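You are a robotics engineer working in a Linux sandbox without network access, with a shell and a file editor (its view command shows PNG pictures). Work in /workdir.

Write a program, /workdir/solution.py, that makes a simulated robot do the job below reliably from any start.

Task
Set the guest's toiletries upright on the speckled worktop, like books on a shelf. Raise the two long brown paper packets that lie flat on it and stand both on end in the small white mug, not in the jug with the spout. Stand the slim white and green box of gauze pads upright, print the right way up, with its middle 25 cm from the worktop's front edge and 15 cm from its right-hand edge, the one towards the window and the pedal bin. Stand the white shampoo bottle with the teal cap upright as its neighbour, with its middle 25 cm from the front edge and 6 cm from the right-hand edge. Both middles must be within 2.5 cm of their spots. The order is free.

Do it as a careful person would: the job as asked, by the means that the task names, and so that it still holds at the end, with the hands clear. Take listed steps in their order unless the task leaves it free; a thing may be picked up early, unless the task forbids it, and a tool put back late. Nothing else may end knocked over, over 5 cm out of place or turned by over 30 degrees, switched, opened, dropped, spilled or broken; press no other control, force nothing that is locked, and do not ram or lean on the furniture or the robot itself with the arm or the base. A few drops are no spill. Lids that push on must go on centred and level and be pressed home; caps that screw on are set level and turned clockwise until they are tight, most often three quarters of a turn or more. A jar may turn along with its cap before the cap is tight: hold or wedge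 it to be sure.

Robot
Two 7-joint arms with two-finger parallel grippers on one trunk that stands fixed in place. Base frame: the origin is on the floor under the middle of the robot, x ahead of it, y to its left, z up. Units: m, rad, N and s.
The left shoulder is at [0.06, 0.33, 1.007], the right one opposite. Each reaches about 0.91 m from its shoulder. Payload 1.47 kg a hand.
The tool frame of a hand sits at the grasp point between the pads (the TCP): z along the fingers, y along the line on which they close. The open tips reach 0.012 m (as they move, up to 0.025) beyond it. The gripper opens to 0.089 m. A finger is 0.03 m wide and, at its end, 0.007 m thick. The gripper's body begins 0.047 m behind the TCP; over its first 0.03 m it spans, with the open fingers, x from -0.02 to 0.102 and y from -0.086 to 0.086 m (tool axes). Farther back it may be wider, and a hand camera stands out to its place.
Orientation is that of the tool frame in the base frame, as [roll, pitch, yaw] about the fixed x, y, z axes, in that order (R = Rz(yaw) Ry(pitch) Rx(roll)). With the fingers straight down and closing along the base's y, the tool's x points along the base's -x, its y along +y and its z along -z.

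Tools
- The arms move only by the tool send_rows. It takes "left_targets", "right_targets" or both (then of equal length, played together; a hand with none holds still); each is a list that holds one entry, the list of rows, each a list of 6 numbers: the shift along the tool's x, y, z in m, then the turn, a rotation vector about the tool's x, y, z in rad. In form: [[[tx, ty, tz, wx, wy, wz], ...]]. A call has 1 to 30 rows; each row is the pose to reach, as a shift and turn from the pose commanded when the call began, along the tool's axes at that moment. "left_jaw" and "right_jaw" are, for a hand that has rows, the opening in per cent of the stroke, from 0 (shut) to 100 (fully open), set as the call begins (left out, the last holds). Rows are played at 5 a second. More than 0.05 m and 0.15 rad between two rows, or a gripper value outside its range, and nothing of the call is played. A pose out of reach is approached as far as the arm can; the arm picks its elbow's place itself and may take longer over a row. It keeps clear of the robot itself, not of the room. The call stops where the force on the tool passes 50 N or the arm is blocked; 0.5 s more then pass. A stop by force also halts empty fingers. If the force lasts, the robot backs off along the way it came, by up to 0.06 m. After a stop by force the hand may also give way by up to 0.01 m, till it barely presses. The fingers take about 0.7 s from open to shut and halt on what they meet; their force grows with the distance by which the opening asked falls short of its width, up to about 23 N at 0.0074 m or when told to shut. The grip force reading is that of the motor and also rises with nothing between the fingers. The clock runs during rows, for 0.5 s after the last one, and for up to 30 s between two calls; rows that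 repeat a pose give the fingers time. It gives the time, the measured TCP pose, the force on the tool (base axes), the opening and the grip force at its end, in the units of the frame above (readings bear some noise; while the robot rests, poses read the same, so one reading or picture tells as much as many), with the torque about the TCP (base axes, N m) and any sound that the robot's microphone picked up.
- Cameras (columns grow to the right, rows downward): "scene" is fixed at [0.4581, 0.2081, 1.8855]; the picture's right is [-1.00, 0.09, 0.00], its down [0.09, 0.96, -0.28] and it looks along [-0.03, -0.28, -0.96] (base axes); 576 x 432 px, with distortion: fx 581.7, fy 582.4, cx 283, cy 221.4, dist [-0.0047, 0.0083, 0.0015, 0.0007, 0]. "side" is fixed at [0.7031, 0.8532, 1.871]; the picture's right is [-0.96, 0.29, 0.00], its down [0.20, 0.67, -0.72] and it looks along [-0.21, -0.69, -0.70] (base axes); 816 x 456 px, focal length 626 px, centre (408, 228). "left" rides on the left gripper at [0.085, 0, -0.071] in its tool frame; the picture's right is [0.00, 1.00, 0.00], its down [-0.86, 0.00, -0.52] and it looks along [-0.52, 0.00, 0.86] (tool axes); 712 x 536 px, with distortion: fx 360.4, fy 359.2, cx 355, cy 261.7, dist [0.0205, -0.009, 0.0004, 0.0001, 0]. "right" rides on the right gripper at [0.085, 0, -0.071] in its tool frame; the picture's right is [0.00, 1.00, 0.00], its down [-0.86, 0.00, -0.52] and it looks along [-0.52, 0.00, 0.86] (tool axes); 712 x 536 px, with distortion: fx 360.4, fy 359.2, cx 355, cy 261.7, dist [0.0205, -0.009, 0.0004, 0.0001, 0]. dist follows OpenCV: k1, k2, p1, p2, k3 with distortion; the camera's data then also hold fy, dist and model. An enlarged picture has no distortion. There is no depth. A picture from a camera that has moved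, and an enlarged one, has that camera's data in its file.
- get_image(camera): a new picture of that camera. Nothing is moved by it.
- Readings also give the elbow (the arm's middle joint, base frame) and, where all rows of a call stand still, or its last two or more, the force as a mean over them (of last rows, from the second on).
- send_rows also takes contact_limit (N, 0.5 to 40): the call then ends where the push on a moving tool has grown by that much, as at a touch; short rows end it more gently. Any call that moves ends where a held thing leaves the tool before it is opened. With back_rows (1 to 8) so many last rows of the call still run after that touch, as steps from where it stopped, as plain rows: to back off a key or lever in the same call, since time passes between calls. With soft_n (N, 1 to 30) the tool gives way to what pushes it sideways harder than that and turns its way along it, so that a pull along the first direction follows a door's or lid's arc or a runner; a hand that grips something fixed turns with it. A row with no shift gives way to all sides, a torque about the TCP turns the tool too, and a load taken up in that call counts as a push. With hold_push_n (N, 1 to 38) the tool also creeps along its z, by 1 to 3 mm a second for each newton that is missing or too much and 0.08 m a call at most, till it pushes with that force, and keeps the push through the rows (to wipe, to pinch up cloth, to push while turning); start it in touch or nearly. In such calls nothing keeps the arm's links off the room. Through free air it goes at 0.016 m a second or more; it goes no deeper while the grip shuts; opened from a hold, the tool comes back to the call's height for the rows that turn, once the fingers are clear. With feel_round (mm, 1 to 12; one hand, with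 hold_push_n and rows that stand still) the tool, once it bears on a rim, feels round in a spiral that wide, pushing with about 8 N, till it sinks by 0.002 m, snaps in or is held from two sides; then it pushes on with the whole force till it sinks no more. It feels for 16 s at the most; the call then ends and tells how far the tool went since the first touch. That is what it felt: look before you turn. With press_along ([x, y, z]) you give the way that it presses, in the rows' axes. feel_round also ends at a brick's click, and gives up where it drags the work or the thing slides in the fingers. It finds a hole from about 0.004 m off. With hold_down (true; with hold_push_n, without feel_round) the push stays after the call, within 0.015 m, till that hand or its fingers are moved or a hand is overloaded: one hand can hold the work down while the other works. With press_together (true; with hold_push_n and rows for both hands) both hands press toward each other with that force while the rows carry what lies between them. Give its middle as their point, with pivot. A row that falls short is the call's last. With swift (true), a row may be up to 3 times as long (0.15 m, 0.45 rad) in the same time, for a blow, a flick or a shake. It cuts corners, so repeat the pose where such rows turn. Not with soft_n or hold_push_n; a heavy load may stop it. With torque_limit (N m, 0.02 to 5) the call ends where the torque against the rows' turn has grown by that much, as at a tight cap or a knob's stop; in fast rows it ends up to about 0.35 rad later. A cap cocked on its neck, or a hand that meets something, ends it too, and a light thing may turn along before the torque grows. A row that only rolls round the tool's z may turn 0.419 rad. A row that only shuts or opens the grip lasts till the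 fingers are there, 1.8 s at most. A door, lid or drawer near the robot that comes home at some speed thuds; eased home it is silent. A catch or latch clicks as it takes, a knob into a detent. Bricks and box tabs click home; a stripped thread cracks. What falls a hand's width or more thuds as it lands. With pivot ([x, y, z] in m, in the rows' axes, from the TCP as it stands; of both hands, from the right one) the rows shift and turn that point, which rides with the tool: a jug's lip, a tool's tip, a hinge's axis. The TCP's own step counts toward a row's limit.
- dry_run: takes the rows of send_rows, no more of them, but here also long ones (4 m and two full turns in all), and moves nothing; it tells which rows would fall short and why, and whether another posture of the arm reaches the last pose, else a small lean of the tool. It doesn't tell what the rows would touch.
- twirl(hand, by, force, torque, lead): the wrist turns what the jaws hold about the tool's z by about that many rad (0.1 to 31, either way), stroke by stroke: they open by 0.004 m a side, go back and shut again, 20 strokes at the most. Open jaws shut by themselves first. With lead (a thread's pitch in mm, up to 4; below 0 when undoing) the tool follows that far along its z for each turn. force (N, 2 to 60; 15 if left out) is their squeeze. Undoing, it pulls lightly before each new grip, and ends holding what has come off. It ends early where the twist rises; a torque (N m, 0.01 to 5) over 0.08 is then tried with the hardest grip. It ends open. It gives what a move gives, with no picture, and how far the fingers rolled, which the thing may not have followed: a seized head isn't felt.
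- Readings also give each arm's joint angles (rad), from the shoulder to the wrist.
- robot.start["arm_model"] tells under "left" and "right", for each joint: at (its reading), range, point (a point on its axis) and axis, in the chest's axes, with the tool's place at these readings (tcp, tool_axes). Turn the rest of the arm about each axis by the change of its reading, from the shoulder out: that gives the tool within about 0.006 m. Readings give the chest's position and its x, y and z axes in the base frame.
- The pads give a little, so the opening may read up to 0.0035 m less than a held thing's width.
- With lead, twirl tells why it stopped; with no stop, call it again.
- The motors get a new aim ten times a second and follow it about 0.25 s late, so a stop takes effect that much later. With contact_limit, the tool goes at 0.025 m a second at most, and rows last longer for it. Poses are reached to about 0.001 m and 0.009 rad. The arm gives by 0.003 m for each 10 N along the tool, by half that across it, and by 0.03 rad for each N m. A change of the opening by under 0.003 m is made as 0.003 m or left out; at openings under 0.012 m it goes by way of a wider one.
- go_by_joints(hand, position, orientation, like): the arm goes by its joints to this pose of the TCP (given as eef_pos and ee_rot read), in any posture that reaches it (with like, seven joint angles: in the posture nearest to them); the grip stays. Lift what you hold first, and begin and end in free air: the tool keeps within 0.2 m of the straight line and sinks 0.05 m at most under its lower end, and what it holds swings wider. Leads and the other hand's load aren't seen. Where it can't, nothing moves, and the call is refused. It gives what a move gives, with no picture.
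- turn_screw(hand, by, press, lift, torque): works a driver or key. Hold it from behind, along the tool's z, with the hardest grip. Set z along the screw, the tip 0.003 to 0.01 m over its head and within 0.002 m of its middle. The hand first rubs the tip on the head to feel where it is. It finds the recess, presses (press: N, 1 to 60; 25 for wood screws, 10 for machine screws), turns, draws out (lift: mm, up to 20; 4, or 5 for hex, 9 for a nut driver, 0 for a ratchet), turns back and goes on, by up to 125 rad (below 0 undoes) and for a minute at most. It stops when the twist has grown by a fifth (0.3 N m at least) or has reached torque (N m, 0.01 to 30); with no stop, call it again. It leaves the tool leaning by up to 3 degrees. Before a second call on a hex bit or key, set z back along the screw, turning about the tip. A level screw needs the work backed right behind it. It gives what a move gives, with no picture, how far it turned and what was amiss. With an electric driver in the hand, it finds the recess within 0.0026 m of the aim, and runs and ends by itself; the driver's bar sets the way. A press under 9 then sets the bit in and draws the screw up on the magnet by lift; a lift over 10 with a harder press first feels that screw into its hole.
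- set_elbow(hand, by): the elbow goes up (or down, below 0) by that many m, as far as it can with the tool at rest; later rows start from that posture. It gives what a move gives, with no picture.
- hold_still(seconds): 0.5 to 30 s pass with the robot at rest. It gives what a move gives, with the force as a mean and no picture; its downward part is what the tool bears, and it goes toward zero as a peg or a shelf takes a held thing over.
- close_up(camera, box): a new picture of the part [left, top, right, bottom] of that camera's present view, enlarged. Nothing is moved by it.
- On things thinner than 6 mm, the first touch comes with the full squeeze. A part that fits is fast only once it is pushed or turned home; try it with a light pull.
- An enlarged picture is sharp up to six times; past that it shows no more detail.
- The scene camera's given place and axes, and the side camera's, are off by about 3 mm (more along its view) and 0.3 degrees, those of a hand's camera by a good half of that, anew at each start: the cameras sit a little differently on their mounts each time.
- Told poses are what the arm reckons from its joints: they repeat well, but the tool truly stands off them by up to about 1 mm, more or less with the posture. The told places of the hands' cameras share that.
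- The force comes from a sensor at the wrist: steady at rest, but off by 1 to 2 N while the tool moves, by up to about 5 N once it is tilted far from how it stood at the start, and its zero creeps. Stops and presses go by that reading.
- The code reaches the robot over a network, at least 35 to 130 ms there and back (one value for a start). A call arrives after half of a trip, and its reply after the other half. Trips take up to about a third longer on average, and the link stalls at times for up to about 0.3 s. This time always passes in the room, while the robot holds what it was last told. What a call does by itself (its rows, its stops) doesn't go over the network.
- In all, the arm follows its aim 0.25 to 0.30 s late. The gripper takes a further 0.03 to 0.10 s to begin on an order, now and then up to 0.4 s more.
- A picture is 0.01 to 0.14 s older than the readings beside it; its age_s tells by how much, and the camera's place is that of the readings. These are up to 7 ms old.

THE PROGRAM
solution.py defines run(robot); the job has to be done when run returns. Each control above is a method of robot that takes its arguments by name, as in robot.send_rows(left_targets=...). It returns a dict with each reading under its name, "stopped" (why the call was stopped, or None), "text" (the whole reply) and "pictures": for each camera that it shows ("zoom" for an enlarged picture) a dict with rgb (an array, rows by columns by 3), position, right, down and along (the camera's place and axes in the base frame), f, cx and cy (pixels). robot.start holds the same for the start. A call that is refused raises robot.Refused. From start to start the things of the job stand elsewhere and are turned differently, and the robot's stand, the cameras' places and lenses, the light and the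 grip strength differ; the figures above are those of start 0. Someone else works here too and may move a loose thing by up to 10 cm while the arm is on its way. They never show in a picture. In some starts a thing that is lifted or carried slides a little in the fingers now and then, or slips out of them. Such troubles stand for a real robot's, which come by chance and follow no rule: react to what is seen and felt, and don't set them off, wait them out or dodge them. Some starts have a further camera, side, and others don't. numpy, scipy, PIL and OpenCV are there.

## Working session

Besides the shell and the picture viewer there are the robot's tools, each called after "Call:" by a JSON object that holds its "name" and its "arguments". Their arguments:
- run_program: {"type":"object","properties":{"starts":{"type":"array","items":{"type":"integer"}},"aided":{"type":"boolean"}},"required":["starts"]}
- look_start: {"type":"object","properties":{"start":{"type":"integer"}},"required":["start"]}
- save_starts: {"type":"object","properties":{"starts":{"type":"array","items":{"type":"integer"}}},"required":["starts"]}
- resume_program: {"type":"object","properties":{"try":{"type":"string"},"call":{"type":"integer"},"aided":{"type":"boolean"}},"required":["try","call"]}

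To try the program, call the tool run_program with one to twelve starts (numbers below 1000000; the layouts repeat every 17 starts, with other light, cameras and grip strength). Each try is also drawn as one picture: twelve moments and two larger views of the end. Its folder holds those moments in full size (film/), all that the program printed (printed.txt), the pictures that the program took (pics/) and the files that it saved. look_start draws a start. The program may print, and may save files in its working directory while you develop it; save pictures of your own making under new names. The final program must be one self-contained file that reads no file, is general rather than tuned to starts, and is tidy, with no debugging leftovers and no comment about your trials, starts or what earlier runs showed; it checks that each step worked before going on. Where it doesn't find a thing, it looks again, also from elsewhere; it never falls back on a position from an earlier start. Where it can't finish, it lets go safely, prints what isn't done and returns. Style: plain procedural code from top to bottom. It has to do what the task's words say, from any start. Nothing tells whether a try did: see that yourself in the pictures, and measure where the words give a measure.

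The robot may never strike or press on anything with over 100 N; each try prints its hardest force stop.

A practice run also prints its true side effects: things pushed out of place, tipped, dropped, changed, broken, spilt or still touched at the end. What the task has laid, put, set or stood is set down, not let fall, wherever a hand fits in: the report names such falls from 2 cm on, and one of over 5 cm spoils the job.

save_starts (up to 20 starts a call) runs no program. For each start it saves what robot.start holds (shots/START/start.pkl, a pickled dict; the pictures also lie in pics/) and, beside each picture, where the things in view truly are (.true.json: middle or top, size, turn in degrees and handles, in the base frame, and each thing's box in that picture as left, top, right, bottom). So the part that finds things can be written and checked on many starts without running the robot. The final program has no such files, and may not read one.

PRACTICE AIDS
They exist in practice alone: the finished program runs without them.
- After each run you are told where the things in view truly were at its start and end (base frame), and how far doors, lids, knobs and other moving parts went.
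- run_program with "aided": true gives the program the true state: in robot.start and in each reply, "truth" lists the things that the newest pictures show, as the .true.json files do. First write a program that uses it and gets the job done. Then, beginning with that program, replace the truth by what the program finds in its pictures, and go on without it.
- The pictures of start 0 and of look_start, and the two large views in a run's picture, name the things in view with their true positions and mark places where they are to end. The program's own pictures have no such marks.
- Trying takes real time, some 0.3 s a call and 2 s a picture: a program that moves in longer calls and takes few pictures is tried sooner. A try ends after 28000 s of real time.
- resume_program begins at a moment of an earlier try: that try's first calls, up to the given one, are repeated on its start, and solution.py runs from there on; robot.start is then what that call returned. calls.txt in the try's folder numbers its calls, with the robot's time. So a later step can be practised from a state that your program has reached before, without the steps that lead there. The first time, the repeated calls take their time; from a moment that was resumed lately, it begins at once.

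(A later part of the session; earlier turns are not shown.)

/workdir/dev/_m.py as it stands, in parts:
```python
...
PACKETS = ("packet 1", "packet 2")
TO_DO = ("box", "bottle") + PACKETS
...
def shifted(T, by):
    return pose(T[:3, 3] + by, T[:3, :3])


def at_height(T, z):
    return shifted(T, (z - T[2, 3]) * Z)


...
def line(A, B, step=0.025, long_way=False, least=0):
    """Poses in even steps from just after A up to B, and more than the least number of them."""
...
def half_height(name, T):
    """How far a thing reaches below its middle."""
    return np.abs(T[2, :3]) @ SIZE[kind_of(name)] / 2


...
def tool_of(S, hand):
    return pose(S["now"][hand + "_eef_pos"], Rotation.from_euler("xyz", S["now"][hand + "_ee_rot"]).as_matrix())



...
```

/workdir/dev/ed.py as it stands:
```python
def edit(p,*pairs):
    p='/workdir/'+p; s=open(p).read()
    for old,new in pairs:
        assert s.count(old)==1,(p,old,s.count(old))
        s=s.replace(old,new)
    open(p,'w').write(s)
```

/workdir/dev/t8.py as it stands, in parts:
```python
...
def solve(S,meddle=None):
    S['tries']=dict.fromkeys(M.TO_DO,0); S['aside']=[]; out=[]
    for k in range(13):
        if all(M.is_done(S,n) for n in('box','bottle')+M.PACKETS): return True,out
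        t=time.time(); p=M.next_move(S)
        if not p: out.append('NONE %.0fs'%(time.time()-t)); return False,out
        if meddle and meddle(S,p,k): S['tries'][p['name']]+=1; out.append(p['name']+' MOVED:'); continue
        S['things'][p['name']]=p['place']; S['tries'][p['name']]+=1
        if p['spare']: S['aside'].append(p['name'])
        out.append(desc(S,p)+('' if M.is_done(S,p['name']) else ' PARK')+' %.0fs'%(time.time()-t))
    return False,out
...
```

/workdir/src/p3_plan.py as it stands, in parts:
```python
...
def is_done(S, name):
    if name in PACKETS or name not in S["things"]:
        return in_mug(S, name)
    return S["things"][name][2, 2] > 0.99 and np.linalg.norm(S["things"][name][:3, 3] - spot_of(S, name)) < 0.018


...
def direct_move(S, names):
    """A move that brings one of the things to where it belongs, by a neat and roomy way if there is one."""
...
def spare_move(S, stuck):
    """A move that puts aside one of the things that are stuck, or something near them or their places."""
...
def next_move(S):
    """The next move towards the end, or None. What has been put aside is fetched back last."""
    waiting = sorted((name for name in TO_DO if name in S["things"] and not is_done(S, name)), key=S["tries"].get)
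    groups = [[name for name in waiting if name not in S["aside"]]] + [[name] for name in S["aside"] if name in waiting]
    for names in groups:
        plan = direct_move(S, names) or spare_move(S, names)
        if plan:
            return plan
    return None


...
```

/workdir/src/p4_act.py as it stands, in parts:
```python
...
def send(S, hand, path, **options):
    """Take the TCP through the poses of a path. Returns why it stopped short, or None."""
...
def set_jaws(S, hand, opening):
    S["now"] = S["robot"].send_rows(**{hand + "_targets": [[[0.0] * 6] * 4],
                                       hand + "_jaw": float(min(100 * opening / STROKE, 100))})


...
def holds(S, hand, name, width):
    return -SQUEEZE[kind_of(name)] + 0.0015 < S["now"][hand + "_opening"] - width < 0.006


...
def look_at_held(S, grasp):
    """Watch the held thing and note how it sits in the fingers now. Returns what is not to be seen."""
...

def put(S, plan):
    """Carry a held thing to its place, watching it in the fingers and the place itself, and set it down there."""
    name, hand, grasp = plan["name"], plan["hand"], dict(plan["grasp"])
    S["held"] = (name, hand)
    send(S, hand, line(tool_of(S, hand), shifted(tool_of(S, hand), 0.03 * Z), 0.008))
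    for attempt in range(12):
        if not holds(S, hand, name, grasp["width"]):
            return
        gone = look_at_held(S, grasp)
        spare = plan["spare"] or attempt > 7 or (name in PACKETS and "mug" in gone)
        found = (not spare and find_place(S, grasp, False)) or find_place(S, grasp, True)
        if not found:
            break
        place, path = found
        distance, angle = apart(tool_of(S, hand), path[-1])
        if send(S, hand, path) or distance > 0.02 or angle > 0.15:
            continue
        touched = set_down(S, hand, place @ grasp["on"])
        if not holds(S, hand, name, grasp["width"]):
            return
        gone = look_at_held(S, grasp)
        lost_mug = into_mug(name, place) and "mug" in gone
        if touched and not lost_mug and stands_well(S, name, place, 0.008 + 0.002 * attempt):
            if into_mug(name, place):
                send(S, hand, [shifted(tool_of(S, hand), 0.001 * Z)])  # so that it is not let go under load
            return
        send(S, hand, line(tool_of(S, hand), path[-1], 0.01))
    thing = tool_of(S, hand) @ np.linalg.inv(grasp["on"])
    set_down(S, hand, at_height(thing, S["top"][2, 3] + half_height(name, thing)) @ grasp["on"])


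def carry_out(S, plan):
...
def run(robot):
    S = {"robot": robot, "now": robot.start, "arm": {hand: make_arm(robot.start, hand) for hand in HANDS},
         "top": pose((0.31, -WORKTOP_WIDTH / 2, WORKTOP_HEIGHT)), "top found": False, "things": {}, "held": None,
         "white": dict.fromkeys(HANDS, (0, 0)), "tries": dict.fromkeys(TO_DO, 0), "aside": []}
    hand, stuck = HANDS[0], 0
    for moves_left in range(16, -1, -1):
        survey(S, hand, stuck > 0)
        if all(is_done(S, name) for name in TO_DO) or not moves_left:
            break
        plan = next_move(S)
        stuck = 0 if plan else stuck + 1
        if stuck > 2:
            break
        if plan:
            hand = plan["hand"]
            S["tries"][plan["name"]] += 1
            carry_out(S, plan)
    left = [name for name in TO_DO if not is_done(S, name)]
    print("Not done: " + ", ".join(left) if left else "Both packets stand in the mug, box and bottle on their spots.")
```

Call:
{"name": "run_program", "arguments": {"starts": [33,8,13,17], "aided": true}}

```text
start 33: the program ran to its end; ended at 1177 s after 829 calls; force stops 0; side effects: none; picture: runs/022_start33/film.png
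truly, at the start (base frame, m): dental kit packet middle [0.46, 0.16, 0.776], turned -90.0 degrees; mug middle [0.634, 0.066, 0.817], turned 172.0 degrees; comb packet middle [0.459, 0.014, 0.774], turned -93.0 degrees; shampoo bottle middle [0.482, -0.179, 0.867], turned -90.0 degrees; wash cupboard worktop top [0.609, -0.012, 0.77], turned -90.0 degrees; box of gauze pads middle [0.42, -0.08, 0.822], turned 0.0 degrees; shampoo bottle flip lid middle [0.482, -0.179, 0.97], turned to -0.0 degrees (shut 0.0, open 150.0); white jug middle [0.45, 0.292, 0.843], turned -60.0 degrees; sponge middle [0.565, 0.3, 0.786]; kettle switch middle [0.613, 0.277, 0.808], turned to 0.0 degrees (shut 0.0, open 14.0); kettle lid middle [0.711, 0.329, 0.985], turned to -0.0 degrees (shut 0.0, open 82.0); kettle middle [0.71, 0.301, 0.884], turned -90.0 degrees; lid middle [0.8, 0.05, 1.036], turned -90.0 degrees
truly, at the end (base frame, m): dental kit packet middle [0.696, 0.073, 0.874], turned 91.0 degrees; mug middle [0.649, 0.073, 0.817], turned 179.0 degrees; comb packet middle [0.459, 0.014, 0.774], turned -93.0 degrees; shampoo bottle middle [0.482, -0.179, 0.867], turned -90.0 degrees; wash cupboard worktop top [0.609, -0.012, 0.77], turned -90.0 degrees; box of gauze pads middle [0.42, -0.08, 0.822], turned 0.0 degrees; lid middle [0.8, 0.05, 1.036], turned -90.0 degrees; laundry detergent middle [0.8, 0.05, 0.911], turned -90.0 degrees; shampoo bottle flip lid middle [0.482, -0.179, 0.97], turned to -0.0 degrees (shut 0.0, open 150.0); kettle lid middle [0.711, 0.329, 0.985], turned to -0.0 degrees (shut 0.0, open 82.0); kettle plug middle [0.876, 0.21, 0.94], turned -90.0 degrees; kettle switch middle [0.613, 0.277, 0.808], turned to 0.0 degrees (shut 0.0, open 14.0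); kettle middle [0.71, 0.301, 0.884], turned -90.0 degrees; shower gel bottle flip lid middle [0.8, -0.2, 0.95], turned to -0.0 degrees (shut 0.0, open 150.0); sponge middle [0.565, 0.3, 0.786]; kettle cord middle [0.846, 0.229, 0.813]
truly, parts that move: shampoo bottle flip lid turns from 0 (shut) to 150 (open) degrees: -0 at the start, -0 to -0 on the way, -0 at the end; kettle switch turns from 0 (shut) to 14 (open) degrees: 0 at the start, 0 to 0 on the way, 0 at the end; kettle lid turns from 0 (shut) to 82 (open) degrees: -0 at the start, -0 to -0 on the way, -0 at the end; shower gel bottle flip lid turns from 0 (shut) to 150 (open) degrees: -0 at the start, -0 to -0 on the way, -0 at the end; wash cupboard drawer slides from 0 (shut) to 415 (open) mm: 0 at the start, 0 to 0 on the way, 0 at the end; top drawer unit drawer slides from 0 (shut) to 415 (open) mm: 0 at the start, 0 to 0 on the way, 0 at the end; spray bottle trigger turns from 0 (shut) to 20 (open) degrees: -0 at the start, -0 to -0 on the way, -0 at the end
['put', [8], [3], [4], [2], [2], [2], [3], [2], [4], [2], [3], [32], [4], [32], [2]]

start 8: the program ran to its end; ended at 1102 s after 763 calls; force stops 0; side effects: none; picture: runs/022_start8/film.png
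truly, at the start (base frame, m): dental kit packet middle [0.46, 0.16, 0.776], turned -90.0 degrees; mug middle [0.646, 0.029, 0.817], turned 118.0 degrees; comb packet middle [0.426, 0.003, 0.774], turned -98.0 degrees; shampoo bottle middle [0.501, -0.157, 0.867], turned -90.0 degrees; wash cupboard worktop top [0.609, -0.012, 0.77], turned -90.0 degrees; box of gauze pads middle [0.434, -0.079, 0.822], turned 0.0 degrees; shampoo bottle flip lid middle [0.501, -0.157, 0.97], turned to -0.0 degrees (shut 0.0, open 150.0); white jug middle [0.45, 0.292, 0.843], turned -60.0 degrees; sponge middle [0.565, 0.3, 0.786]; kettle switch middle [0.613, 0.277, 0.808], turned to 0.0 degrees (shut 0.0, open 14.0); kettle lid middle [0.711, 0.329, 0.985], turned to -0.0 degrees (shut 0.0, open 82.0); lid middle [0.8, 0.05, 1.036], turned -90.0 degrees; shower gel bottle flip lid middle [0.8, -0.2, 0.95], turned to -0.0 degrees (shut 0.0, open 150.0); kettle middle [0.71, 0.301, 0.884], turned -90.0 degrees
truly, at the end (base frame, m): dental kit packet middle [0.685, 0.004, 0.874], turned -106.0 degrees; mug middle [0.648, 0.028, 0.817], turned 121.0 degrees; comb packet middle [0.426, 0.003, 0.774], turned -98.0 degrees; shampoo bottle middle [0.501, -0.157, 0.867], turned -90.0 degrees; wash cupboard worktop top [0.609, -0.012, 0.77], turned -90.0 degrees; box of gauze pads middle [0.434, -0.079, 0.822], turned 0.0 degrees; lid middle [0.8, 0.05, 1.036], turned -90.0 degrees; shampoo bottle flip lid middle [0.501, -0.157, 0.97], turned to -0.0 degrees (shut 0.0, open 150.0); laundry detergent middle [0.8, 0.05, 0.911], turned -90.0 degrees; shower gel bottle flip lid middle [0.8, -0.2, 0.95], turned to -0.0 degrees (shut 0.0, open 150.0); kettle plug middle [0.876, 0.21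, 0.94], turned -90.0 degrees; kettle lid middle [0.711, 0.329, 0.985], turned to -0.0 degrees (shut 0.0, open 82.0); shower gel bottle middle [0.8, -0.2, 0.858], turned -80.0 degrees; kettle switch middle [0.613, 0.277, 0.808], turned to 0.0 degrees (shut 0.0, open 14.0); kettle middle [0.71, 0.301, 0.884], turned -90.0 degrees; kettle cord middle [0.846, 0.229, 0.813]
truly, parts that move: shampoo bottle flip lid turns from 0 (shut) to 150 (open) degrees: -0 at the start, -0 to -0 on the way, -0 at the end; kettle switch turns from 0 (shut) to 14 (open) degrees: 0 at the start, 0 to 0 on the way, 0 at the end; kettle lid turns from 0 (shut) to 82 (open) degrees: -0 at the start, -0 to -0 on the way, -0 at the end; shower gel bottle flip lid turns from 0 (shut) to 150 (open) degrees: -0 at the start, -0 to -0 on the way, -0 at the end; wash cupboard drawer slides from 0 (shut) to 415 (open) mm: 0 at the start, 0 to 0 on the way, 0 at the end; top drawer unit drawer slides from 0 (shut) to 415 (open) mm: 0 at the start, 0 to 0 on the way, 0 at the end
['x', 'put', [2], [3], [2], [2], [4], [2], [2], [2], [2], [3], [2], [3], [2], [2]]

start 13: the program ran to its end; ended at 1118 s after 785 calls; force stops 0; side effects: none; picture: runs/022_start13/film.png
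truly, at the start (base frame, m): dental kit packet middle [0.442, 0.137, 0.776], turned -92.0 degrees; mug middle [0.639, 0.04, 0.817], turned 139.0 degrees; comb packet middle [0.46, 0.06, 0.774], turned -90.0 degrees; shampoo bottle middle [0.473, -0.18, 0.867], turned -90.0 degrees; wash cupboard worktop top [0.609, -0.012, 0.77], turned -90.0 degrees; box of gauze pads middle [0.44, -0.093, 0.822], turned 0.0 degrees; shampoo bottle flip lid middle [0.473, -0.18, 0.97], turned to -0.0 degrees (shut 0.0, open 150.0); white jug middle [0.45, 0.292, 0.843], turned -60.0 degrees; lid middle [0.8, 0.05, 1.036], turned -90.0 degrees; kettle lid middle [0.711, 0.33, 0.985], turned to -0.0 degrees (shut 0.0, open 82.0); kettle switch middle [0.613, 0.278, 0.808], turned to 0.0 degrees (shut 0.0, open 14.0); sponge middle [0.565, 0.3, 0.786]
truly, at the end (base frame, m): dental kit packet middle [0.442, 0.137, 0.776], turned -92.0 degrees; mug middle [0.643, 0.041, 0.817], turned 141.0 degrees; comb packet middle [0.686, 0.022, 0.872], turned 75.0 degrees; shampoo bottle middle [0.473, -0.18, 0.867], turned -90.0 degrees; wash cupboard worktop top [0.609, -0.012, 0.77], turned -90.0 degrees; box of gauze pads middle [0.44, -0.093, 0.822], turned 0.0 degrees; lid middle [0.8, 0.05, 1.036], turned -90.0 degrees; laundry detergent middle [0.8, 0.05, 0.911], turned -90.0 degrees; shampoo bottle flip lid middle [0.473, -0.18, 0.97], turned to -0.0 degrees (shut 0.0, open 150.0); shower gel bottle flip lid middle [0.8, -0.2, 0.95], turned to -0.0 degrees (shut 0.0, open 150.0); kettle plug middle [0.876, 0.21, 0.94], turned -90.0 degrees; kettle lid middle [0.711, 0.33, 0.985], turned to -0.0 degrees (shut 0.0, open 82.0); kettle switch middle [0.613, 0.278, 0.808], turned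 to 0.0 degrees (shut 0.0, open 14.0); kettle middle [0.71, 0.302, 0.884], turned -90.0 degrees; shower gel bottle middle [0.8, -0.2, 0.858], turned -80.0 degrees; kettle cord middle [0.846, 0.23, 0.813]
truly, parts that move: shampoo bottle flip lid turns from 0 (shut) to 150 (open) degrees: -0 at the start, -0 to -0 on the way, -0 at the end; kettle lid turns from 0 (shut) to 82 (open) degrees: -0 at the start, -0 to -0 on the way, -0 at the end; kettle switch turns from 0 (shut) to 14 (open) degrees: 0 at the start, 0 to 0 on the way, 0 at the end; top drawer unit drawer slides from 0 (shut) to 415 (open) mm: 0 at the start, 0 to 0 on the way, 0 at the end; wash cupboard drawer slides from 0 (shut) to 415 (open) mm: 0 at the start, 0 to 0 on the way, 0 at the end; shower gel bottle flip lid turns from 0 (shut) to 150 (open) degrees: -0 at the start, -0 to -0 on the way, -0 at the end
['x', [3], [4], [3], [2], [3], [4], [3], [3], [2], [3], [4], [2], [3], [3], [3]]

start 17: the program ran to its end; ended at 919 s after 628 calls; force stops 0; side effects: none; picture: runs/022_start17/film.png
truly, at the start (base frame, m): dental kit packet middle [0.489, 0.103, 0.776], turned 92.0 degrees; mug middle [0.664, 0.041, 0.817], turned 100.0 degrees; comb packet middle [0.428, -0.065, 0.774], turned -106.0 degrees; shampoo bottle middle [0.356, -0.22, 0.867], turned -90.0 degrees; wash cupboard worktop top [0.609, -0.062, 0.77], turned -90.0 degrees; box of gauze pads middle [0.46, -0.155, 0.822], turned 0.0 degrees; shampoo bottle flip lid middle [0.356, -0.22, 0.97], turned to -0.0 degrees (shut 0.0, open 150.0); white jug middle [0.45, 0.242, 0.843], turned -60.0 degrees; sponge middle [0.565, 0.25, 0.786]; kettle switch middle [0.613, 0.227, 0.808], turned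 to 0.0 degrees (shut 0.0, open 14.0); kettle lid middle [0.711, 0.279, 0.985], turned to -0.0 degrees (shut 0.0, open 82.0); shower gel bottle flip lid middle [0.8, -0.25, 0.95], turned to -0.0 degrees (shut 0.0, open 150.0); kettle middle [0.71, 0.251, 0.884], turned -90.0 degrees; lid middle [0.8, 0.0, 1.036], turned -90.0 degrees
truly, at the end (base frame, m): dental kit packet middle [0.693, 0.005, 0.86], turned -135.0 degrees; mug middle [0.67, 0.039, 0.817], turned 107.0 degrees; comb packet middle [0.428, -0.065, 0.774], turned -106.0 degrees; shampoo bottle middle [0.356, -0.22, 0.867], turned -90.0 degrees; wash cupboard worktop top [0.609, -0.062, 0.77], turned -90.0 degrees; box of gauze pads middle [0.46, -0.155, 0.822], turned 0.0 degrees; shampoo bottle flip lid middle [0.356, -0.22, 0.97], turned to -0.0 degrees (shut 0.0, open 150.0); white jug middle [0.45, 0.242, 0.843], turned -60.0 degrees; kettle lid middle [0.711, 0.279, 0.985], turned to -0.0 degrees (shut 0.0, open 82.0)
truly, parts that move: shampoo bottle flip lid turns from 0 (shut) to 150 (open) degrees: -0 at the start, -0 to -0 on the way, -0 at the end; kettle switch turns from 0 (shut) to 14 (open) degrees: 0 at the start, 0 to 0 on the way, 0 at the end; kettle lid turns from 0 (shut) to 82 (open) degrees: -0 at the start, -0 to -0 on the way, -0 at the end; shower gel bottle flip lid turns from 0 (shut) to 150 (open) degrees: -0 at the start, -0 to -0 on the way, -0 at the end; spray bottle trigger turns from 0 (shut) to 20 (open) degrees: -0 at the start, -0 to -0 on the way, -0 at the end; wash cupboard drawer slides from 0 (shut) to 415 (open) mm: 0 at the start, 0 to 0 on the way, 0 at the end; top drawer unit drawer slides from 0 (shut) to 415 (open) mm: 0 at the start, 0 to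 0 on the way, 0 at the end
[[4], [5], [4], [4], [2], [4], 'put', [4], [3], [32], [3], 'put', 'put', 'noplan']
```

```bash
cd /workdir/runs/022_start33; sed -n 12,60p calls.txt | tr '\n' ';' | cut -c1-1500; echo; ls pics | sed -n 1,200p | grep png | tr '\n' ' ' | cut -c1-1200
```

```text
12 19.7 s close_up;13 28.8 s go_by_joints;14 30.5 s go_by_joints;15 33.2 s go_by_joints;16 35.1 s send_rows;17 35.2 s close_up;18 35.4 s close_up;19 39.0 s send_rows;20 39.1 s close_up;21 39.2 s close_up;22 40.7 s send_rows;23 44.7 s send_rows;24 44.9 s close_up;25 45.0 s close_up;26 47.5 s send_rows;27 48.9 s send_rows;28 49.0 s close_up;29 49.2 s close_up;30 51.5 s send_rows;31 53.1 s send_rows;32 55.4 s send_rows;33 57.0 s send_rows;34 59.1 s go_by_joints;35 59.3 s close_up;36 61.3 s go_by_joints;37 63.4 s go_by_joints;38 63.5 s close_up;39 65.8 s go_by_joints;40 68.3 s go_by_joints;41 68.4 s close_up;42 70.7 s go_by_joints;43 73.0 s go_by_joints;44 73.1 s close_up;45 81.8 s go_by_joints;46 83.6 s go_by_joints;47 86.4 s go_by_joints;48 88.0 s send_rows;49 88.1 s close_up;50 88.3 s close_up;51 91.8 s send_rows;52 91.9 s close_up;53 92.1 s close_up;54 93.5 s send_rows;55 97.3 s send_rows;56 97.4 s close_up;57 97.6 s close_up;58 100.0 s send_rows;59 101.5 s send_rows;60 101.6 s close_up;

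000_left.png 000_right.png 000_scene.png 000_side.png 004_zoom.png 007_zoom.png 011_zoom.png 015_zoom.png 022_zoom.png 023_zoom.png 025_zoom.png 026_zoom.png 030_zoom.png 031_zoom.png 035_zoom.png 036_zoom.png 044_zoom.png 047_zoom.png 051_zoom.png 055_zoom.png 062_zoom.png 063_zoom.png 065_zoom.png 066_zoom.png 070_zoom.png 071_zoom.png 075_zoom.png 076_zoom.png 080_zoom.png 081_zoom.png 085_left.png 088_zoom.png 089_zoom.png 091_left.png 094_left.png 098_left.png 102_left.png 105_zoom.png 108_zoom.png 112_zoom.png 115_zoom.png 121_zoom.png 122_zoom.png 125_zoom.png 126_zoom.png 129_zoom.png 130_zoom.png 134_zoom.png 135_zoom.png 137_zoom.png 138_zoom.png 140_zoom.png 141_zoom.png 144_right.png 147_zoom.png 148_zoom.png 150_right.png 153_right.png 156_right.png 161_right.png 163_zoom.png 166_zoom.png 170_zoom.png 173_zoom.png 179_zoom.png 180_zoom.png 182_zoom.png 183_zoom.png 187_zoom.png 188_zoom.png 191_zoom.png 192_zoom.png 194_zoom.png 195_zoom.png 197_zoom.png 198_zoom.png 202_right.png 204_zoom.png 205_zoom.png 207_zoom.png 208_zoom.png 211_right.png 214_zoom.png 215_zoom.png 217_right.png 220_right.png 223_right.png 227_right.png 229_zoom.png 233_zoom.png 236_zoom.png 239_
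```

```bash
cd /workdir/runs/022_start33/pics; python - <<'EOF'
import cv2,numpy as np
ims=[cv2.resize(cv2.imread(f'{n}_zoom.png'),(480,360)) for n in ('030','035','044','031','036','047')]
cv2.imwrite('/workdir/dev/v.png',np.vstack([np.hstack(ims[:3]),np.hstack(ims[3:])]))
EOF
```

```text
(no output)
```

View /workdir/dev/v.png

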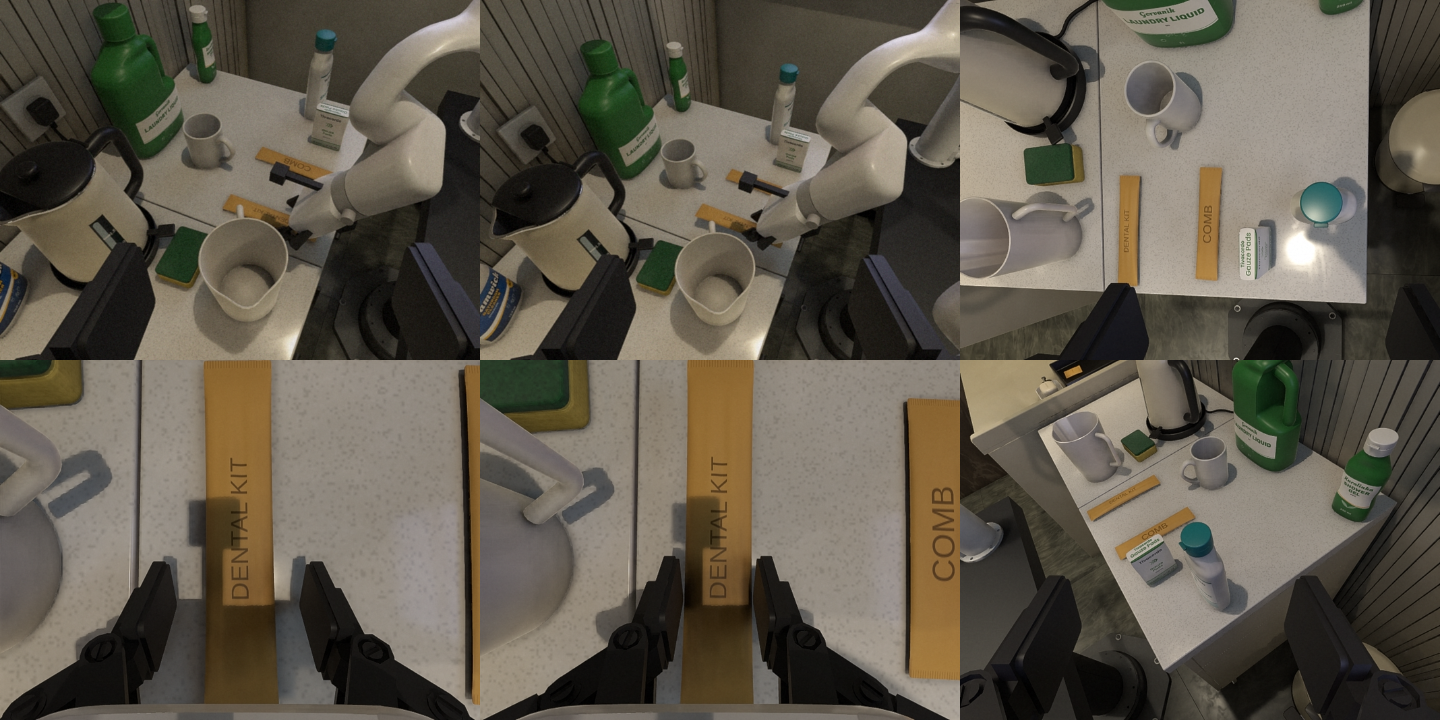

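```bash
cd /workdir/dev; python - <<'EOF'
from ed import edit
edit('src/p3_plan.py',
 ('''    """The next move towards the end, or None. What has been put aside is fetched back last."""
    waiting =''','''    """The next move towards the end, or None.

    What has slipped out and fallen into its place is first set down afresh. What was put aside is fetched back last.
    """
    plan = direct_move(S, [name for name in TO_DO if S["fell"][name] and is_done(S, name) and S["tries"][name] < 5])
    waiting ='''),
 ('''    for names in groups:
        plan = direct_move(S, names) or spare_move(S, names)
        if plan:
            return plan
    return None
''','''    for names in groups:
        plan = plan or direct_move(S, names) or spare_move(S, names)
    return plan
'''))
edit('src/p4_act.py',
 ('''    """Carry a held thing to its place, watching it in the fingers and the place itself, and set it down there."""
''','''    """Carry a held thing to its place, watching both, and lower it till it bears. False if it is lost on the way."""
'''),
 ('''        if not holds(S, hand, name, grasp["width"]):
            return
        gone = look_at_held(S, grasp)
        spare''','''        if not holds(S, hand, name, grasp["width"]):
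            return False
        gone = look_at_held(S, grasp)
        spare'''),
 ('''        if not holds(S, hand, name, grasp["width"]):
            return
        gone = look_at_held(S, grasp)
        lost_mug''','''        if not holds(S, hand, name, grasp["width"]):
            return False
        gone = look_at_held(S, grasp)
        lost_mug'''),
 ('''under load
            return
''','''under load
            return True
'''),
 ('''    set_down(S, hand, at_height(thing, S["top"][2, 3] + half_height(name, thing)) @ grasp["on"])
''','''    return set_down(S, hand, at_height(thing, S["top"][2, 3] + half_height(name, thing)) @ grasp["on"])
'''),
 ('''        put(S, plan)
        S["aside"]''','''        S["fell"][name] = not put(S, plan)
        S["aside"]'''),
 ('''"tries": dict.fromkeys(TO_DO, 0), "aside": []}
''','''"tries": dict.fromkeys(TO_DO, 0),
         "fell": dict.fromkeys(TO_DO, False), "aside": []}
'''),
 ('''        if all(is_done(S, name) for name in TO_DO) or not moves_left:
            break
        plan = next_move(S)
        stuck = 0 if plan else stuck + 1
        if stuck > 2:
            break
        if plan:
            hand = plan["hand"]
            S["tries"][plan["name"]] += 1
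            carry_out(S, plan)
    left = [name for name in TO_DO if not is_done(S, name)]
''','''        left = [name for name in TO_DO if not is_done(S, name)]
        plan = moves_left and next_move(S)
        stuck = 0 if plan else stuck + 1
        if plan:
            hand = plan["hand"]
            S["tries"][plan["name"]] += 1
            carry_out(S, plan)
        elif not left or stuck > 2:
            break
'''))
edit('dev/t8.py',("S['aside']=[]; out=[]","S['aside']=[]; S['fell']=dict.fromkeys(M.TO_DO,False); out=[]"))
EOF
cat topple.py; cat > drop.py <<'EOF'
# ---- test hook: let one packet fall from above the mug
_set_down2 = set_down
def set_down(S, hand, tool):
    name = S["held"][0]
    if name in PACKETS and not _D.get('dropped') and tool_of(S, hand)[2, 3] - tool[2, 3] > 0.1:
        _D['seen'] = _D.get('seen', 0) + 1
        if _D['seen'] >= 1 + int(S['robot'].start['pictures']['scene']['rgb'].sum()) % 2:
            _D['dropped'] = True; _D['plans'][-1] += '(DROP)'
            T = tool_of(S, hand); send(S, hand, line(T, shifted(T, 0.4 * (tool[:3, 3] - T[:3, 3])), 0.008))
            set_jaws(S, hand, 0.05); set_jaws(S, hand, 0.034) if False else None
            return False
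    return _set_down2(S, hand, tool)
EOF
python build.py hook.py drop.py; awk 'length>120{print FILENAME": "FNR}' ../src/*.py
```

```text
# test hook: the first time the box or the bottle is carried, it is tipped and let go half way
_put = put; _DONE = set()
def put(S, plan):
    name, hand, grasp = plan['name'], plan['hand'], plan['grasp']
    dice = np.random.default_rng(int(abs(S['robot'].start['right_eef_pos'][0]) * 1e5) + len(name))
    if name in PACKETS or _DONE or (name == 'box' and dice.random() < 0.5): return _put(S, plan)
    _DONE.add(name); _D['plans'][-1] += '(toppled)'
    T = S['things'][name]; mid = shifted(T, (plan['place'][:3, 3] - T[:3, 3]) * dice.uniform(0.3, 0.9) + 0.02 * Z)
    sign = np.sign(T[1, 1]) if name == 'bottle' else dice.choice([-1, 1])
    if name == 'bottle': mid = pose(mid[:3, 3], turn(dice.uniform(-1.2, 0) * Z) @ mid[:3, :3]); sign = np.sign(mid[:3, 1] @ (0.3, 1, 0))
    tipped = pose(mid[:3, 3], mid[:3, :3] @ turn(-sign * 0.42 * X))
    send(S, hand, through([tool_of(S, hand), shifted(T, 0.03 * Z) @ grasp['on'], mid @ grasp['on'], tipped @ grasp['on']]))
    set_jaws(S, hand, STROKE)
```

Call:
{"name": "run_program", "arguments": {"starts": [34,36,39,42,47,50], "aided": true}}

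```text
start 34: the program ran to its end; ended at 286 s after 169 calls; force stops 0; side effects: none; picture: runs/023_start34/film.png
truly, at the start (base frame, m): dental kit packet middle [0.489, 0.103, 0.776], turned 92.0 degrees; mug middle [0.664, 0.041, 0.817], turned 100.0 degrees; comb packet middle [0.428, -0.065, 0.774], turned -106.0 degrees; shampoo bottle middle [0.356, -0.22, 0.867], turned -90.0 degrees; wash cupboard worktop top [0.609, -0.062, 0.77], turned -90.0 degrees; box of gauze pads middle [0.46, -0.155, 0.822], turned 0.0 degrees; shampoo bottle flip lid middle [0.356, -0.22, 0.97], turned to -0.0 degrees (shut 0.0, open 150.0); white jug middle [0.45, 0.242, 0.843], turned -60.0 degrees; kettle lid middle [0.711, 0.279, 0.985], turned to -0.0 degrees (shut 0.0, open 82.0); kettle switch middle [0.613, 0.227, 0.808], turned to 0.0 degrees (shut 0.0, open 14.0); sponge middle [0.565, 0.25, 0.786]
truly, at the end (base frame, m): dental kit packet middle [0.637, 0.025, 0.872], turned -94.0 degrees; mug middle [0.664, 0.041, 0.817], turned 100.0 degrees; comb packet middle [0.696, 0.018, 0.872], turned 77.0 degrees; shampoo bottle middle [0.58, -0.226, 0.867], turned -2.0 degrees; wash cupboard worktop top [0.609, -0.062, 0.77], turned -90.0 degrees; box of gauze pads middle [0.583, -0.14, 0.822], turned 0.0 degrees; shampoo bottle flip lid middle [0.58, -0.226, 0.97], turned to -0.0 degrees (shut 0.0, open 150.0); white jug middle [0.45, 0.242, 0.843], turned -60.0 degrees; kettle lid middle [0.711, 0.279, 0.985], turned to -0.0 degrees (shut 0.0, open 82.0)
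truly, parts that move: shampoo bottle flip lid turns from 0 (shut) to 150 (open) degrees: -0 at the start, -0 to -0 on the way, -0 at the end; kettle lid turns from 0 (shut) to 82 (open) degrees: -0 at the start, -0 to -0 on the way, -0 at the end; kettle switch turns from 0 (shut) to 14 (open) degrees: 0 at the start, 0 to 0 on the way, 0 at the end; shower gel bottle flip lid turns from 0 (shut) to 150 (open) degrees: -0 at the start, -0 to -0 on the way, -0 at the end; wash cupboard drawer slides from 0 (shut) to 415 (open) mm: 0 at the start, 0 to 0 on the way, 0 at the end; top drawer unit drawer slides from 0 (shut) to 415 (open) mm: 0 at the start, 0 to 0 on the way, 0 at the end
solution.py:1380: RuntimeWarning: invalid value encountered in arccos
  az = lambda T: np.degrees(np.arctan2(T[1, 2], T[0, 2])); tl = lambda T: np.degrees(np.arccos(-T[2, 2])) * (1 if T[2, 0] >= 0 else -1)
Both packets stand in the mug, box and bottle on their spots.
['box', 'bottle', 'packet 1', 'packet 2(DROP)(lost)', 'none'] cpu 90 looks 29 leans [5, 10]

start 36: the program ran to its end; ended at 348 s after 206 calls; force stops 0; side effects: none; picture: runs/023_start36/film.png
truly, at the start (base frame, m): dental kit packet middle [0.375, 0.14, 0.776], turned 83.0 degrees; mug middle [0.56, 0.11, 0.817], turned -155.0 degrees; comb packet middle [0.374, 0.001, 0.774], turned 88.0 degrees; shampoo bottle middle [0.434, -0.175, 0.867], turned -90.0 degrees; wash cupboard worktop top [0.559, -0.012, 0.77], turned -90.0 degrees; box of gauze pads middle [0.407, -0.052, 0.822], turned 0.0 degrees; shampoo bottle flip lid middle [0.434, -0.175, 0.97], turned to -0.0 degrees (shut 0.0, open 150.0); white jug middle [0.4, 0.292, 0.843], turned -60.0 degrees; lid middle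 [0.75, 0.05, 1.036], turned -90.0 degrees; kettle lid middle [0.661, 0.329, 0.985], turned to -0.0 degrees (shut 0.0, open 82.0); kettle switch middle [0.563, 0.277, 0.808], turned to 0.0 degrees (shut 0.0, open 14.0); sponge middle [0.515, 0.3, 0.786]; kettle middle [0.66, 0.301, 0.884], turned -90.0 degrees; laundry detergent middle [0.75, 0.05, 0.911], turned -90.0 degrees
truly, at the end (base frame, m): dental kit packet middle [0.605, 0.118, 0.874], turned -92.0 degrees; mug middle [0.56, 0.111, 0.817], turned -155.0 degrees; comb packet middle [0.548, 0.114, 0.872], turned -77.0 degrees; shampoo bottle middle [0.536, -0.172, 0.867], turned 180.0 degrees; wash cupboard worktop top [0.559, -0.012, 0.77], turned -90.0 degrees; box of gauze pads middle [0.531, -0.092, 0.822], turned 1.0 degrees; shampoo bottle flip lid middle [0.536, -0.172, 0.97], turned to -0.0 degrees (shut 0.0, open 150.0); white jug middle [0.4, 0.292, 0.843], turned -60.0 degrees; kettle lid middle [0.661, 0.329, 0.985], turned to -0.0 degrees (shut 0.0, open 82.0)
truly, parts that move: shampoo bottle flip lid turns from 0 (shut) to 150 (open) degrees: -0 at the start, -0 to -0 on the way, -0 at the end; kettle lid turns from 0 (shut) to 82 (open) degrees: -0 at the start, -0 to -0 on the way, -0 at the end; kettle switch turns from 0 (shut) to 14 (open) degrees: 0 at the start, 0 to 0 on the way, 0 at the end; shower gel bottle flip lid turns from 0 (shut) to 150 (open) degrees: -0 at the start, -0 to -0 on the way, -0 at the end; wash cupboard drawer slides from 0 (shut) to 415 (open) mm: 0 at the start, 0 to 0 on the way, 0 at the end; top drawer unit drawer slides from 0 (shut) to 415 (open) mm: 0 at the start, 0 to 0 on the way, 0 at the end
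Both packets stand in the mug, box and bottle on their spots.
['box', 'bottle', 'packet 1(DROP)(lost)', 'packet 1', 'packet 2', 'none'] cpu 64 looks 35 leans [2, 2]

start 39: the program ran to its end; ended at 343 s after 209 calls; force stops 0; side effects: none; picture: runs/023_start39/film.png
truly, at the start (base frame, m): dental kit packet middle [0.445, 0.102, 0.776], turned -91.0 degrees; mug middle [0.661, -0.006, 0.817], turned 18.0 degrees; comb packet middle [0.46, 0.01, 0.774], turned -90.0 degrees; shampoo bottle middle [0.466, -0.204, 0.867], turned -90.0 degrees; wash cupboard worktop top [0.609, -0.062, 0.77], turned -90.0 degrees; box of gauze pads middle [0.467, -0.045, 0.822], turned 0.0 degrees; shampoo bottle flip lid middle [0.466, -0.204, 0.97], turned to -0.0 degrees (shut 0.0, open 150.0); white jug middle [0.45, 0.242, 0.843], turned -60.0 degrees; kettle lid middle [0.711, 0.279, 0.985], turned to -0.0 degrees (shut 0.0, open 82.0); kettle switch middle [0.613, 0.227, 0.808], turned to 0.0 degrees (shut 0.0, open 14.0); sponge middle [0.565, 0.25, 0.786]; lid middle [0.8, 0.0, 1.036], turned -90.0 degrees
truly, at the end (base frame, m): dental kit packet middle [0.672, -0.002, 0.874], turned 107.0 degrees; mug middle [0.661, -0.005, 0.817], turned 18.0 degrees; comb packet middle [0.614, -0.007, 0.871], turned 82.0 degrees; shampoo bottle middle [0.581, -0.228, 0.867], turned 172.0 degrees; wash cupboard worktop top [0.609, -0.062, 0.77], turned -90.0 degrees; box of gauze pads middle [0.581, -0.136, 0.822], turned 1.0 degrees; shampoo bottle flip lid middle [0.581, -0.227, 0.97], turned to -0.0 degrees (shut 0.0, open 150.0); white jug middle [0.45, 0.242, 0.843], turned -60.0 degrees; kettle lid middle [0.711, 0.279, 0.985],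 turned to -0.0 degrees (shut 0.0, open 82.0)
truly, parts that move: shampoo bottle flip lid turns from 0 (shut) to 150 (open) degrees: -0 at the start, -0 to -0 on the way, -0 at the end; kettle lid turns from 0 (shut) to 82 (open) degrees: -0 at the start, -0 to -0 on the way, -0 at the end; kettle switch turns from 0 (shut) to 14 (open) degrees: 0 at the start, 0 to 0 on the way, 0 at the end; shower gel bottle flip lid turns from 0 (shut) to 150 (open) degrees: -0 at the start, -0 to -0 on the way, -0 at the end; wash cupboard drawer slides from 0 (shut) to 415 (open) mm: 0 at the start, 0 to 0 on the way, 0 at the end; spray bottle trigger turns from 0 (shut) to 20 (open) degrees: -0 at the start, -0 to -0 on the way, -0 at the end; top drawer unit drawer slides from 0 (shut) to 415 (open) mm: 0 at the start, 0 to 0 on the way, 0 at the end
Both packets stand in the mug, box and bottle on their spots.
['box', 'bottle', 'packet 1(DROP)(lost)', 'packet 1', 'packet 2', 'none'] cpu 65 looks 36 leans [3, 10]

start 42: the program ran to its end; ended at 445 s after 271 calls; force stops 0; side effects: none; picture: runs/023_start42/film.png
truly, at the start (base frame, m): dental kit packet middle [0.46, 0.16, 0.776], turned -90.0 degrees; mug middle [0.646, 0.029, 0.817], turned 118.0 degrees; comb packet middle [0.426, 0.003, 0.774], turned -98.0 degrees; shampoo bottle middle [0.501, -0.157, 0.867], turned -90.0 degrees; wash cupboard worktop top [0.609, -0.012, 0.77], turned -90.0 degrees; box of gauze pads middle [0.434, -0.079, 0.822], turned 0.0 degrees; shampoo bottle flip lid middle [0.501, -0.157, 0.97], turned to -0.0 degrees (shut 0.0, open 150.0); white jug middle [0.45, 0.292, 0.843], turned -60.0 degrees; sponge middle [0.565, 0.3, 0.786]; kettle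 switch middle [0.613, 0.277, 0.808], turned to 0.0 degrees (shut 0.0, open 14.0); kettle lid middle [0.711, 0.329, 0.985], turned to -0.0 degrees (shut 0.0, open 82.0); lid middle [0.8, 0.05, 1.036], turned -90.0 degrees
truly, at the end (base frame, m): dental kit packet middle [0.671, 0.013, 0.865], turned 61.0 degrees; mug middle [0.647, 0.036, 0.817], turned 125.0 degrees; comb packet middle [0.683, 0.011, 0.862], turned 69.0 degrees; shampoo bottle middle [0.584, -0.178, 0.867], turned -179.0 degrees; wash cupboard worktop top [0.609, -0.012, 0.77], turned -90.0 degrees; box of gauze pads middle [0.572, -0.091, 0.822], turned -179.0 degrees; shampoo bottle flip lid middle [0.584, -0.178, 0.97], turned to -0.0 degrees (shut 0.0, open 150.0); white jug middle [0.45, 0.292, 0.843], turned -60.0 degrees; kettle lid middle [0.711, 0.329, 0.985], turned to -0.0 degrees (shut 0.0, open 82.0)
truly, parts that move: shampoo bottle flip lid turns from 0 (shut) to 150 (open) degrees: -0 at the start, -0 to -0 on the way, -0 at the end; kettle switch turns from 0 (shut) to 14 (open) degrees: 0 at the start, 0 to 0 on the way, 0 at the end; kettle lid turns from 0 (shut) to 82 (open) degrees: -0 at the start, -0 to -0 on the way, -0 at the end; shower gel bottle flip lid turns from 0 (shut) to 150 (open) degrees: -0 at the start, -0 to -0 on the way, -0 at the end; wash cupboard drawer slides from 0 (shut) to 415 (open) mm: 0 at the start, 0 to 0 on the way, 0 at the end; top drawer unit drawer slides from 0 (shut) to 415 (open) mm: 0 at the start, 0 to 0 on the way, 0 at the end
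Both packets stand in the mug, box and bottle on their spots.
['box', 'bottle', 'packet 1', 'packet 2(x)', 'packet 2(DROP)(lost)', 'packet 2(again)(again)', '<more views>', 'none'] cpu 93 looks 46 leans [27, 28]

start 47: the program ran to its end; ended at 353 s after 206 calls; force stops 0; side effects: none; picture: runs/023_start47/film.png
truly, at the start (base frame, m): dental kit packet middle [0.442, 0.137, 0.776], turned -93.0 degrees; mug middle [0.639, 0.04, 0.817], turned 139.0 degrees; comb packet middle [0.46, 0.06, 0.774], turned -90.0 degrees; shampoo bottle middle [0.473, -0.18, 0.867], turned -90.0 degrees; wash cupboard worktop top [0.609, -0.012, 0.77], turned -90.0 degrees; box of gauze pads middle [0.44, -0.093, 0.822], turned 0.0 degrees; shampoo bottle flip lid middle [0.473, -0.18, 0.97], turned to -0.0 degrees (shut 0.0, open 150.0); white jug middle [0.45, 0.292, 0.843], turned -60.0 degrees; kettle lid middle [0.711, 0.329, 0.985], turned to -0.0 degrees (shut 0.0, open 82.0); shower gel bottle flip lid middle [0.8, -0.2, 0.95], turned to -0.0 degrees (shut 0.0, open 150.0); lid middle [0.8, 0.05, 1.036], turned -90.0 degrees; kettle switch middle [0.613, 0.277, 0.808], turned to 0.0 degrees (shut 0.0, open 14.0); sponge middle [0.565, 0.3, 0.786]
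truly, at the end (base frame, m): dental kit packet middle [0.682, 0.022, 0.874], turned 79.0 degrees; mug middle [0.64, 0.04, 0.817], turned 140.0 degrees; comb packet middle [0.629, 0.033, 0.858], turned 78.0 degrees; shampoo bottle middle [0.578, -0.174, 0.867], turned -179.0 degrees; wash cupboard worktop top [0.609, -0.012, 0.77], turned -90.0 degrees; box of gauze pads middle [0.584, -0.091, 0.822], turned 2.0 degrees; shampoo bottle flip lid middle [0.578, -0.174, 0.97], turned to -0.0 degrees (shut 0.0, open 150.0); white jug middle [0.45, 0.292, 0.843], turned -60.0 degrees; kettle lid middle [0.711, 0.329, 0.985], turned to -0.0 degrees (shut 0.0, open 82.0)
truly, parts that move: shampoo bottle flip lid turns from 0 (shut) to 150 (open) degrees: -0 at the start, -0 to -0 on the way, -0 at the end; kettle lid turns from 0 (shut) to 82 (open) degrees: -0 at the start, -0 to -0 on the way, -0 at the end; shower gel bottle flip lid turns from 0 (shut) to 150 (open) degrees: -0 at the start, -0 to -0 on the way, -0 at the end; kettle switch turns from 0 (shut) to 14 (open) degrees: 0 at the start, 0 to 0 on the way, 0 at the end; wash cupboard drawer slides from 0 (shut) to 415 (open) mm: 0 at the start, 0 to 0 on the way, 0 at the end; top drawer unit drawer slides from 0 (shut) to 415 (open) mm: 0 at the start, 0 to 0 on the way, 0 at the end; spray bottle trigger turns from 0 (shut) to 20 (open) degrees: -0 at the start, -0 to -0 on the way, -0 at the end
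Both packets stand in the mug, box and bottle on their spots.
['box', 'bottle', 'packet 1', 'packet 2(DROP)(lost)', 'packet 2', 'none'] cpu 65 looks 35 leans [33, 0]

start 50: the program ran to its end; ended at 393 s after 237 calls; force stops 0; side effects: none; picture: runs/023_start50/film.png
truly, at the start (base frame, m): dental kit packet middle [0.46, 0.16, 0.776], turned -90.0 degrees; mug middle [0.634, 0.066, 0.817], turned 172.0 degrees; comb packet middle [0.459, 0.014, 0.774], turned -93.0 degrees; shampoo bottle middle [0.482, -0.179, 0.867], turned -90.0 degrees; wash cupboard worktop top [0.609, -0.012, 0.77], turned -90.0 degrees; box of gauze pads middle [0.42, -0.08, 0.822], turned 0.0 degrees; shampoo bottle flip lid middle [0.482, -0.179, 0.97], turned to -0.0 degrees (shut 0.0, open 150.0); white jug middle [0.45, 0.292, 0.843], turned -60.0 degrees; kettle lid middle [0.711, 0.329, 0.985], turned to -0.0 degrees (shut 0.0, open 82.0); lid middle [0.8, 0.05, 1.036], turned -90.0 degrees
truly, at the end (base frame, m): dental kit packet middle [0.624, 0.063, 0.874], turned 94.0 degrees; mug middle [0.636, 0.069, 0.817], turned 169.0 degrees; comb packet middle [0.679, 0.062, 0.872], turned 94.0 degrees; shampoo bottle middle [0.579, -0.176, 0.867], turned 179.0 degrees; wash cupboard worktop top [0.609, -0.012, 0.77], turned -90.0 degrees; box of gauze pads middle [0.584, -0.09, 0.822], turned 1.0 degrees; shampoo bottle flip lid middle [0.579, -0.176, 0.97], turned to -0.0 degrees (shut 0.0, open 150.0); white jug middle [0.45, 0.292, 0.843], turned -60.0 degrees; kettle lid middle [0.711, 0.329, 0.985], turned to -0.0 degrees (shut 0.0, open 82.0)
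truly, parts that move: shampoo bottle flip lid turns from 0 (shut) to 150 (open) degrees: -0 at the start, -0 to -0 on the way, -0 at the end; kettle lid turns from 0 (shut) to 82 (open) degrees: -0 at the start, -0 to -0 on the way, -0 at the end; kettle switch turns from 0 (shut) to 14 (open) degrees: 0 at the start, 0 to 0 on the way, 0 at the end; shower gel bottle flip lid turns from 0 (shut) to 150 (open) degrees: -0 at the start, -0 to -0 on the way, -0 at the end; wash cupboard drawer slides from 0 (shut) to 415 (open) mm: 0 at the start, 0 to 0 on the way, 0 at the end; top drawer unit drawer slides from 0 (shut) to 415 (open) mm: 0 at the start, 0 to 0 on the way, 0 at the end; spray bottle trigger turns from 0 (shut) to 20 (open) degrees: -0 at the start, -0 to -0 on the way, -0 at the end
Both packets stand in the mug, box and bottle on their spots.
['box', 'bottle', 'packet 1(x)', 'packet 2(DROP)(lost)', 'packet 2', 'packet 1', 'none'] cpu 74 looks 40 leans [5, 2]
```

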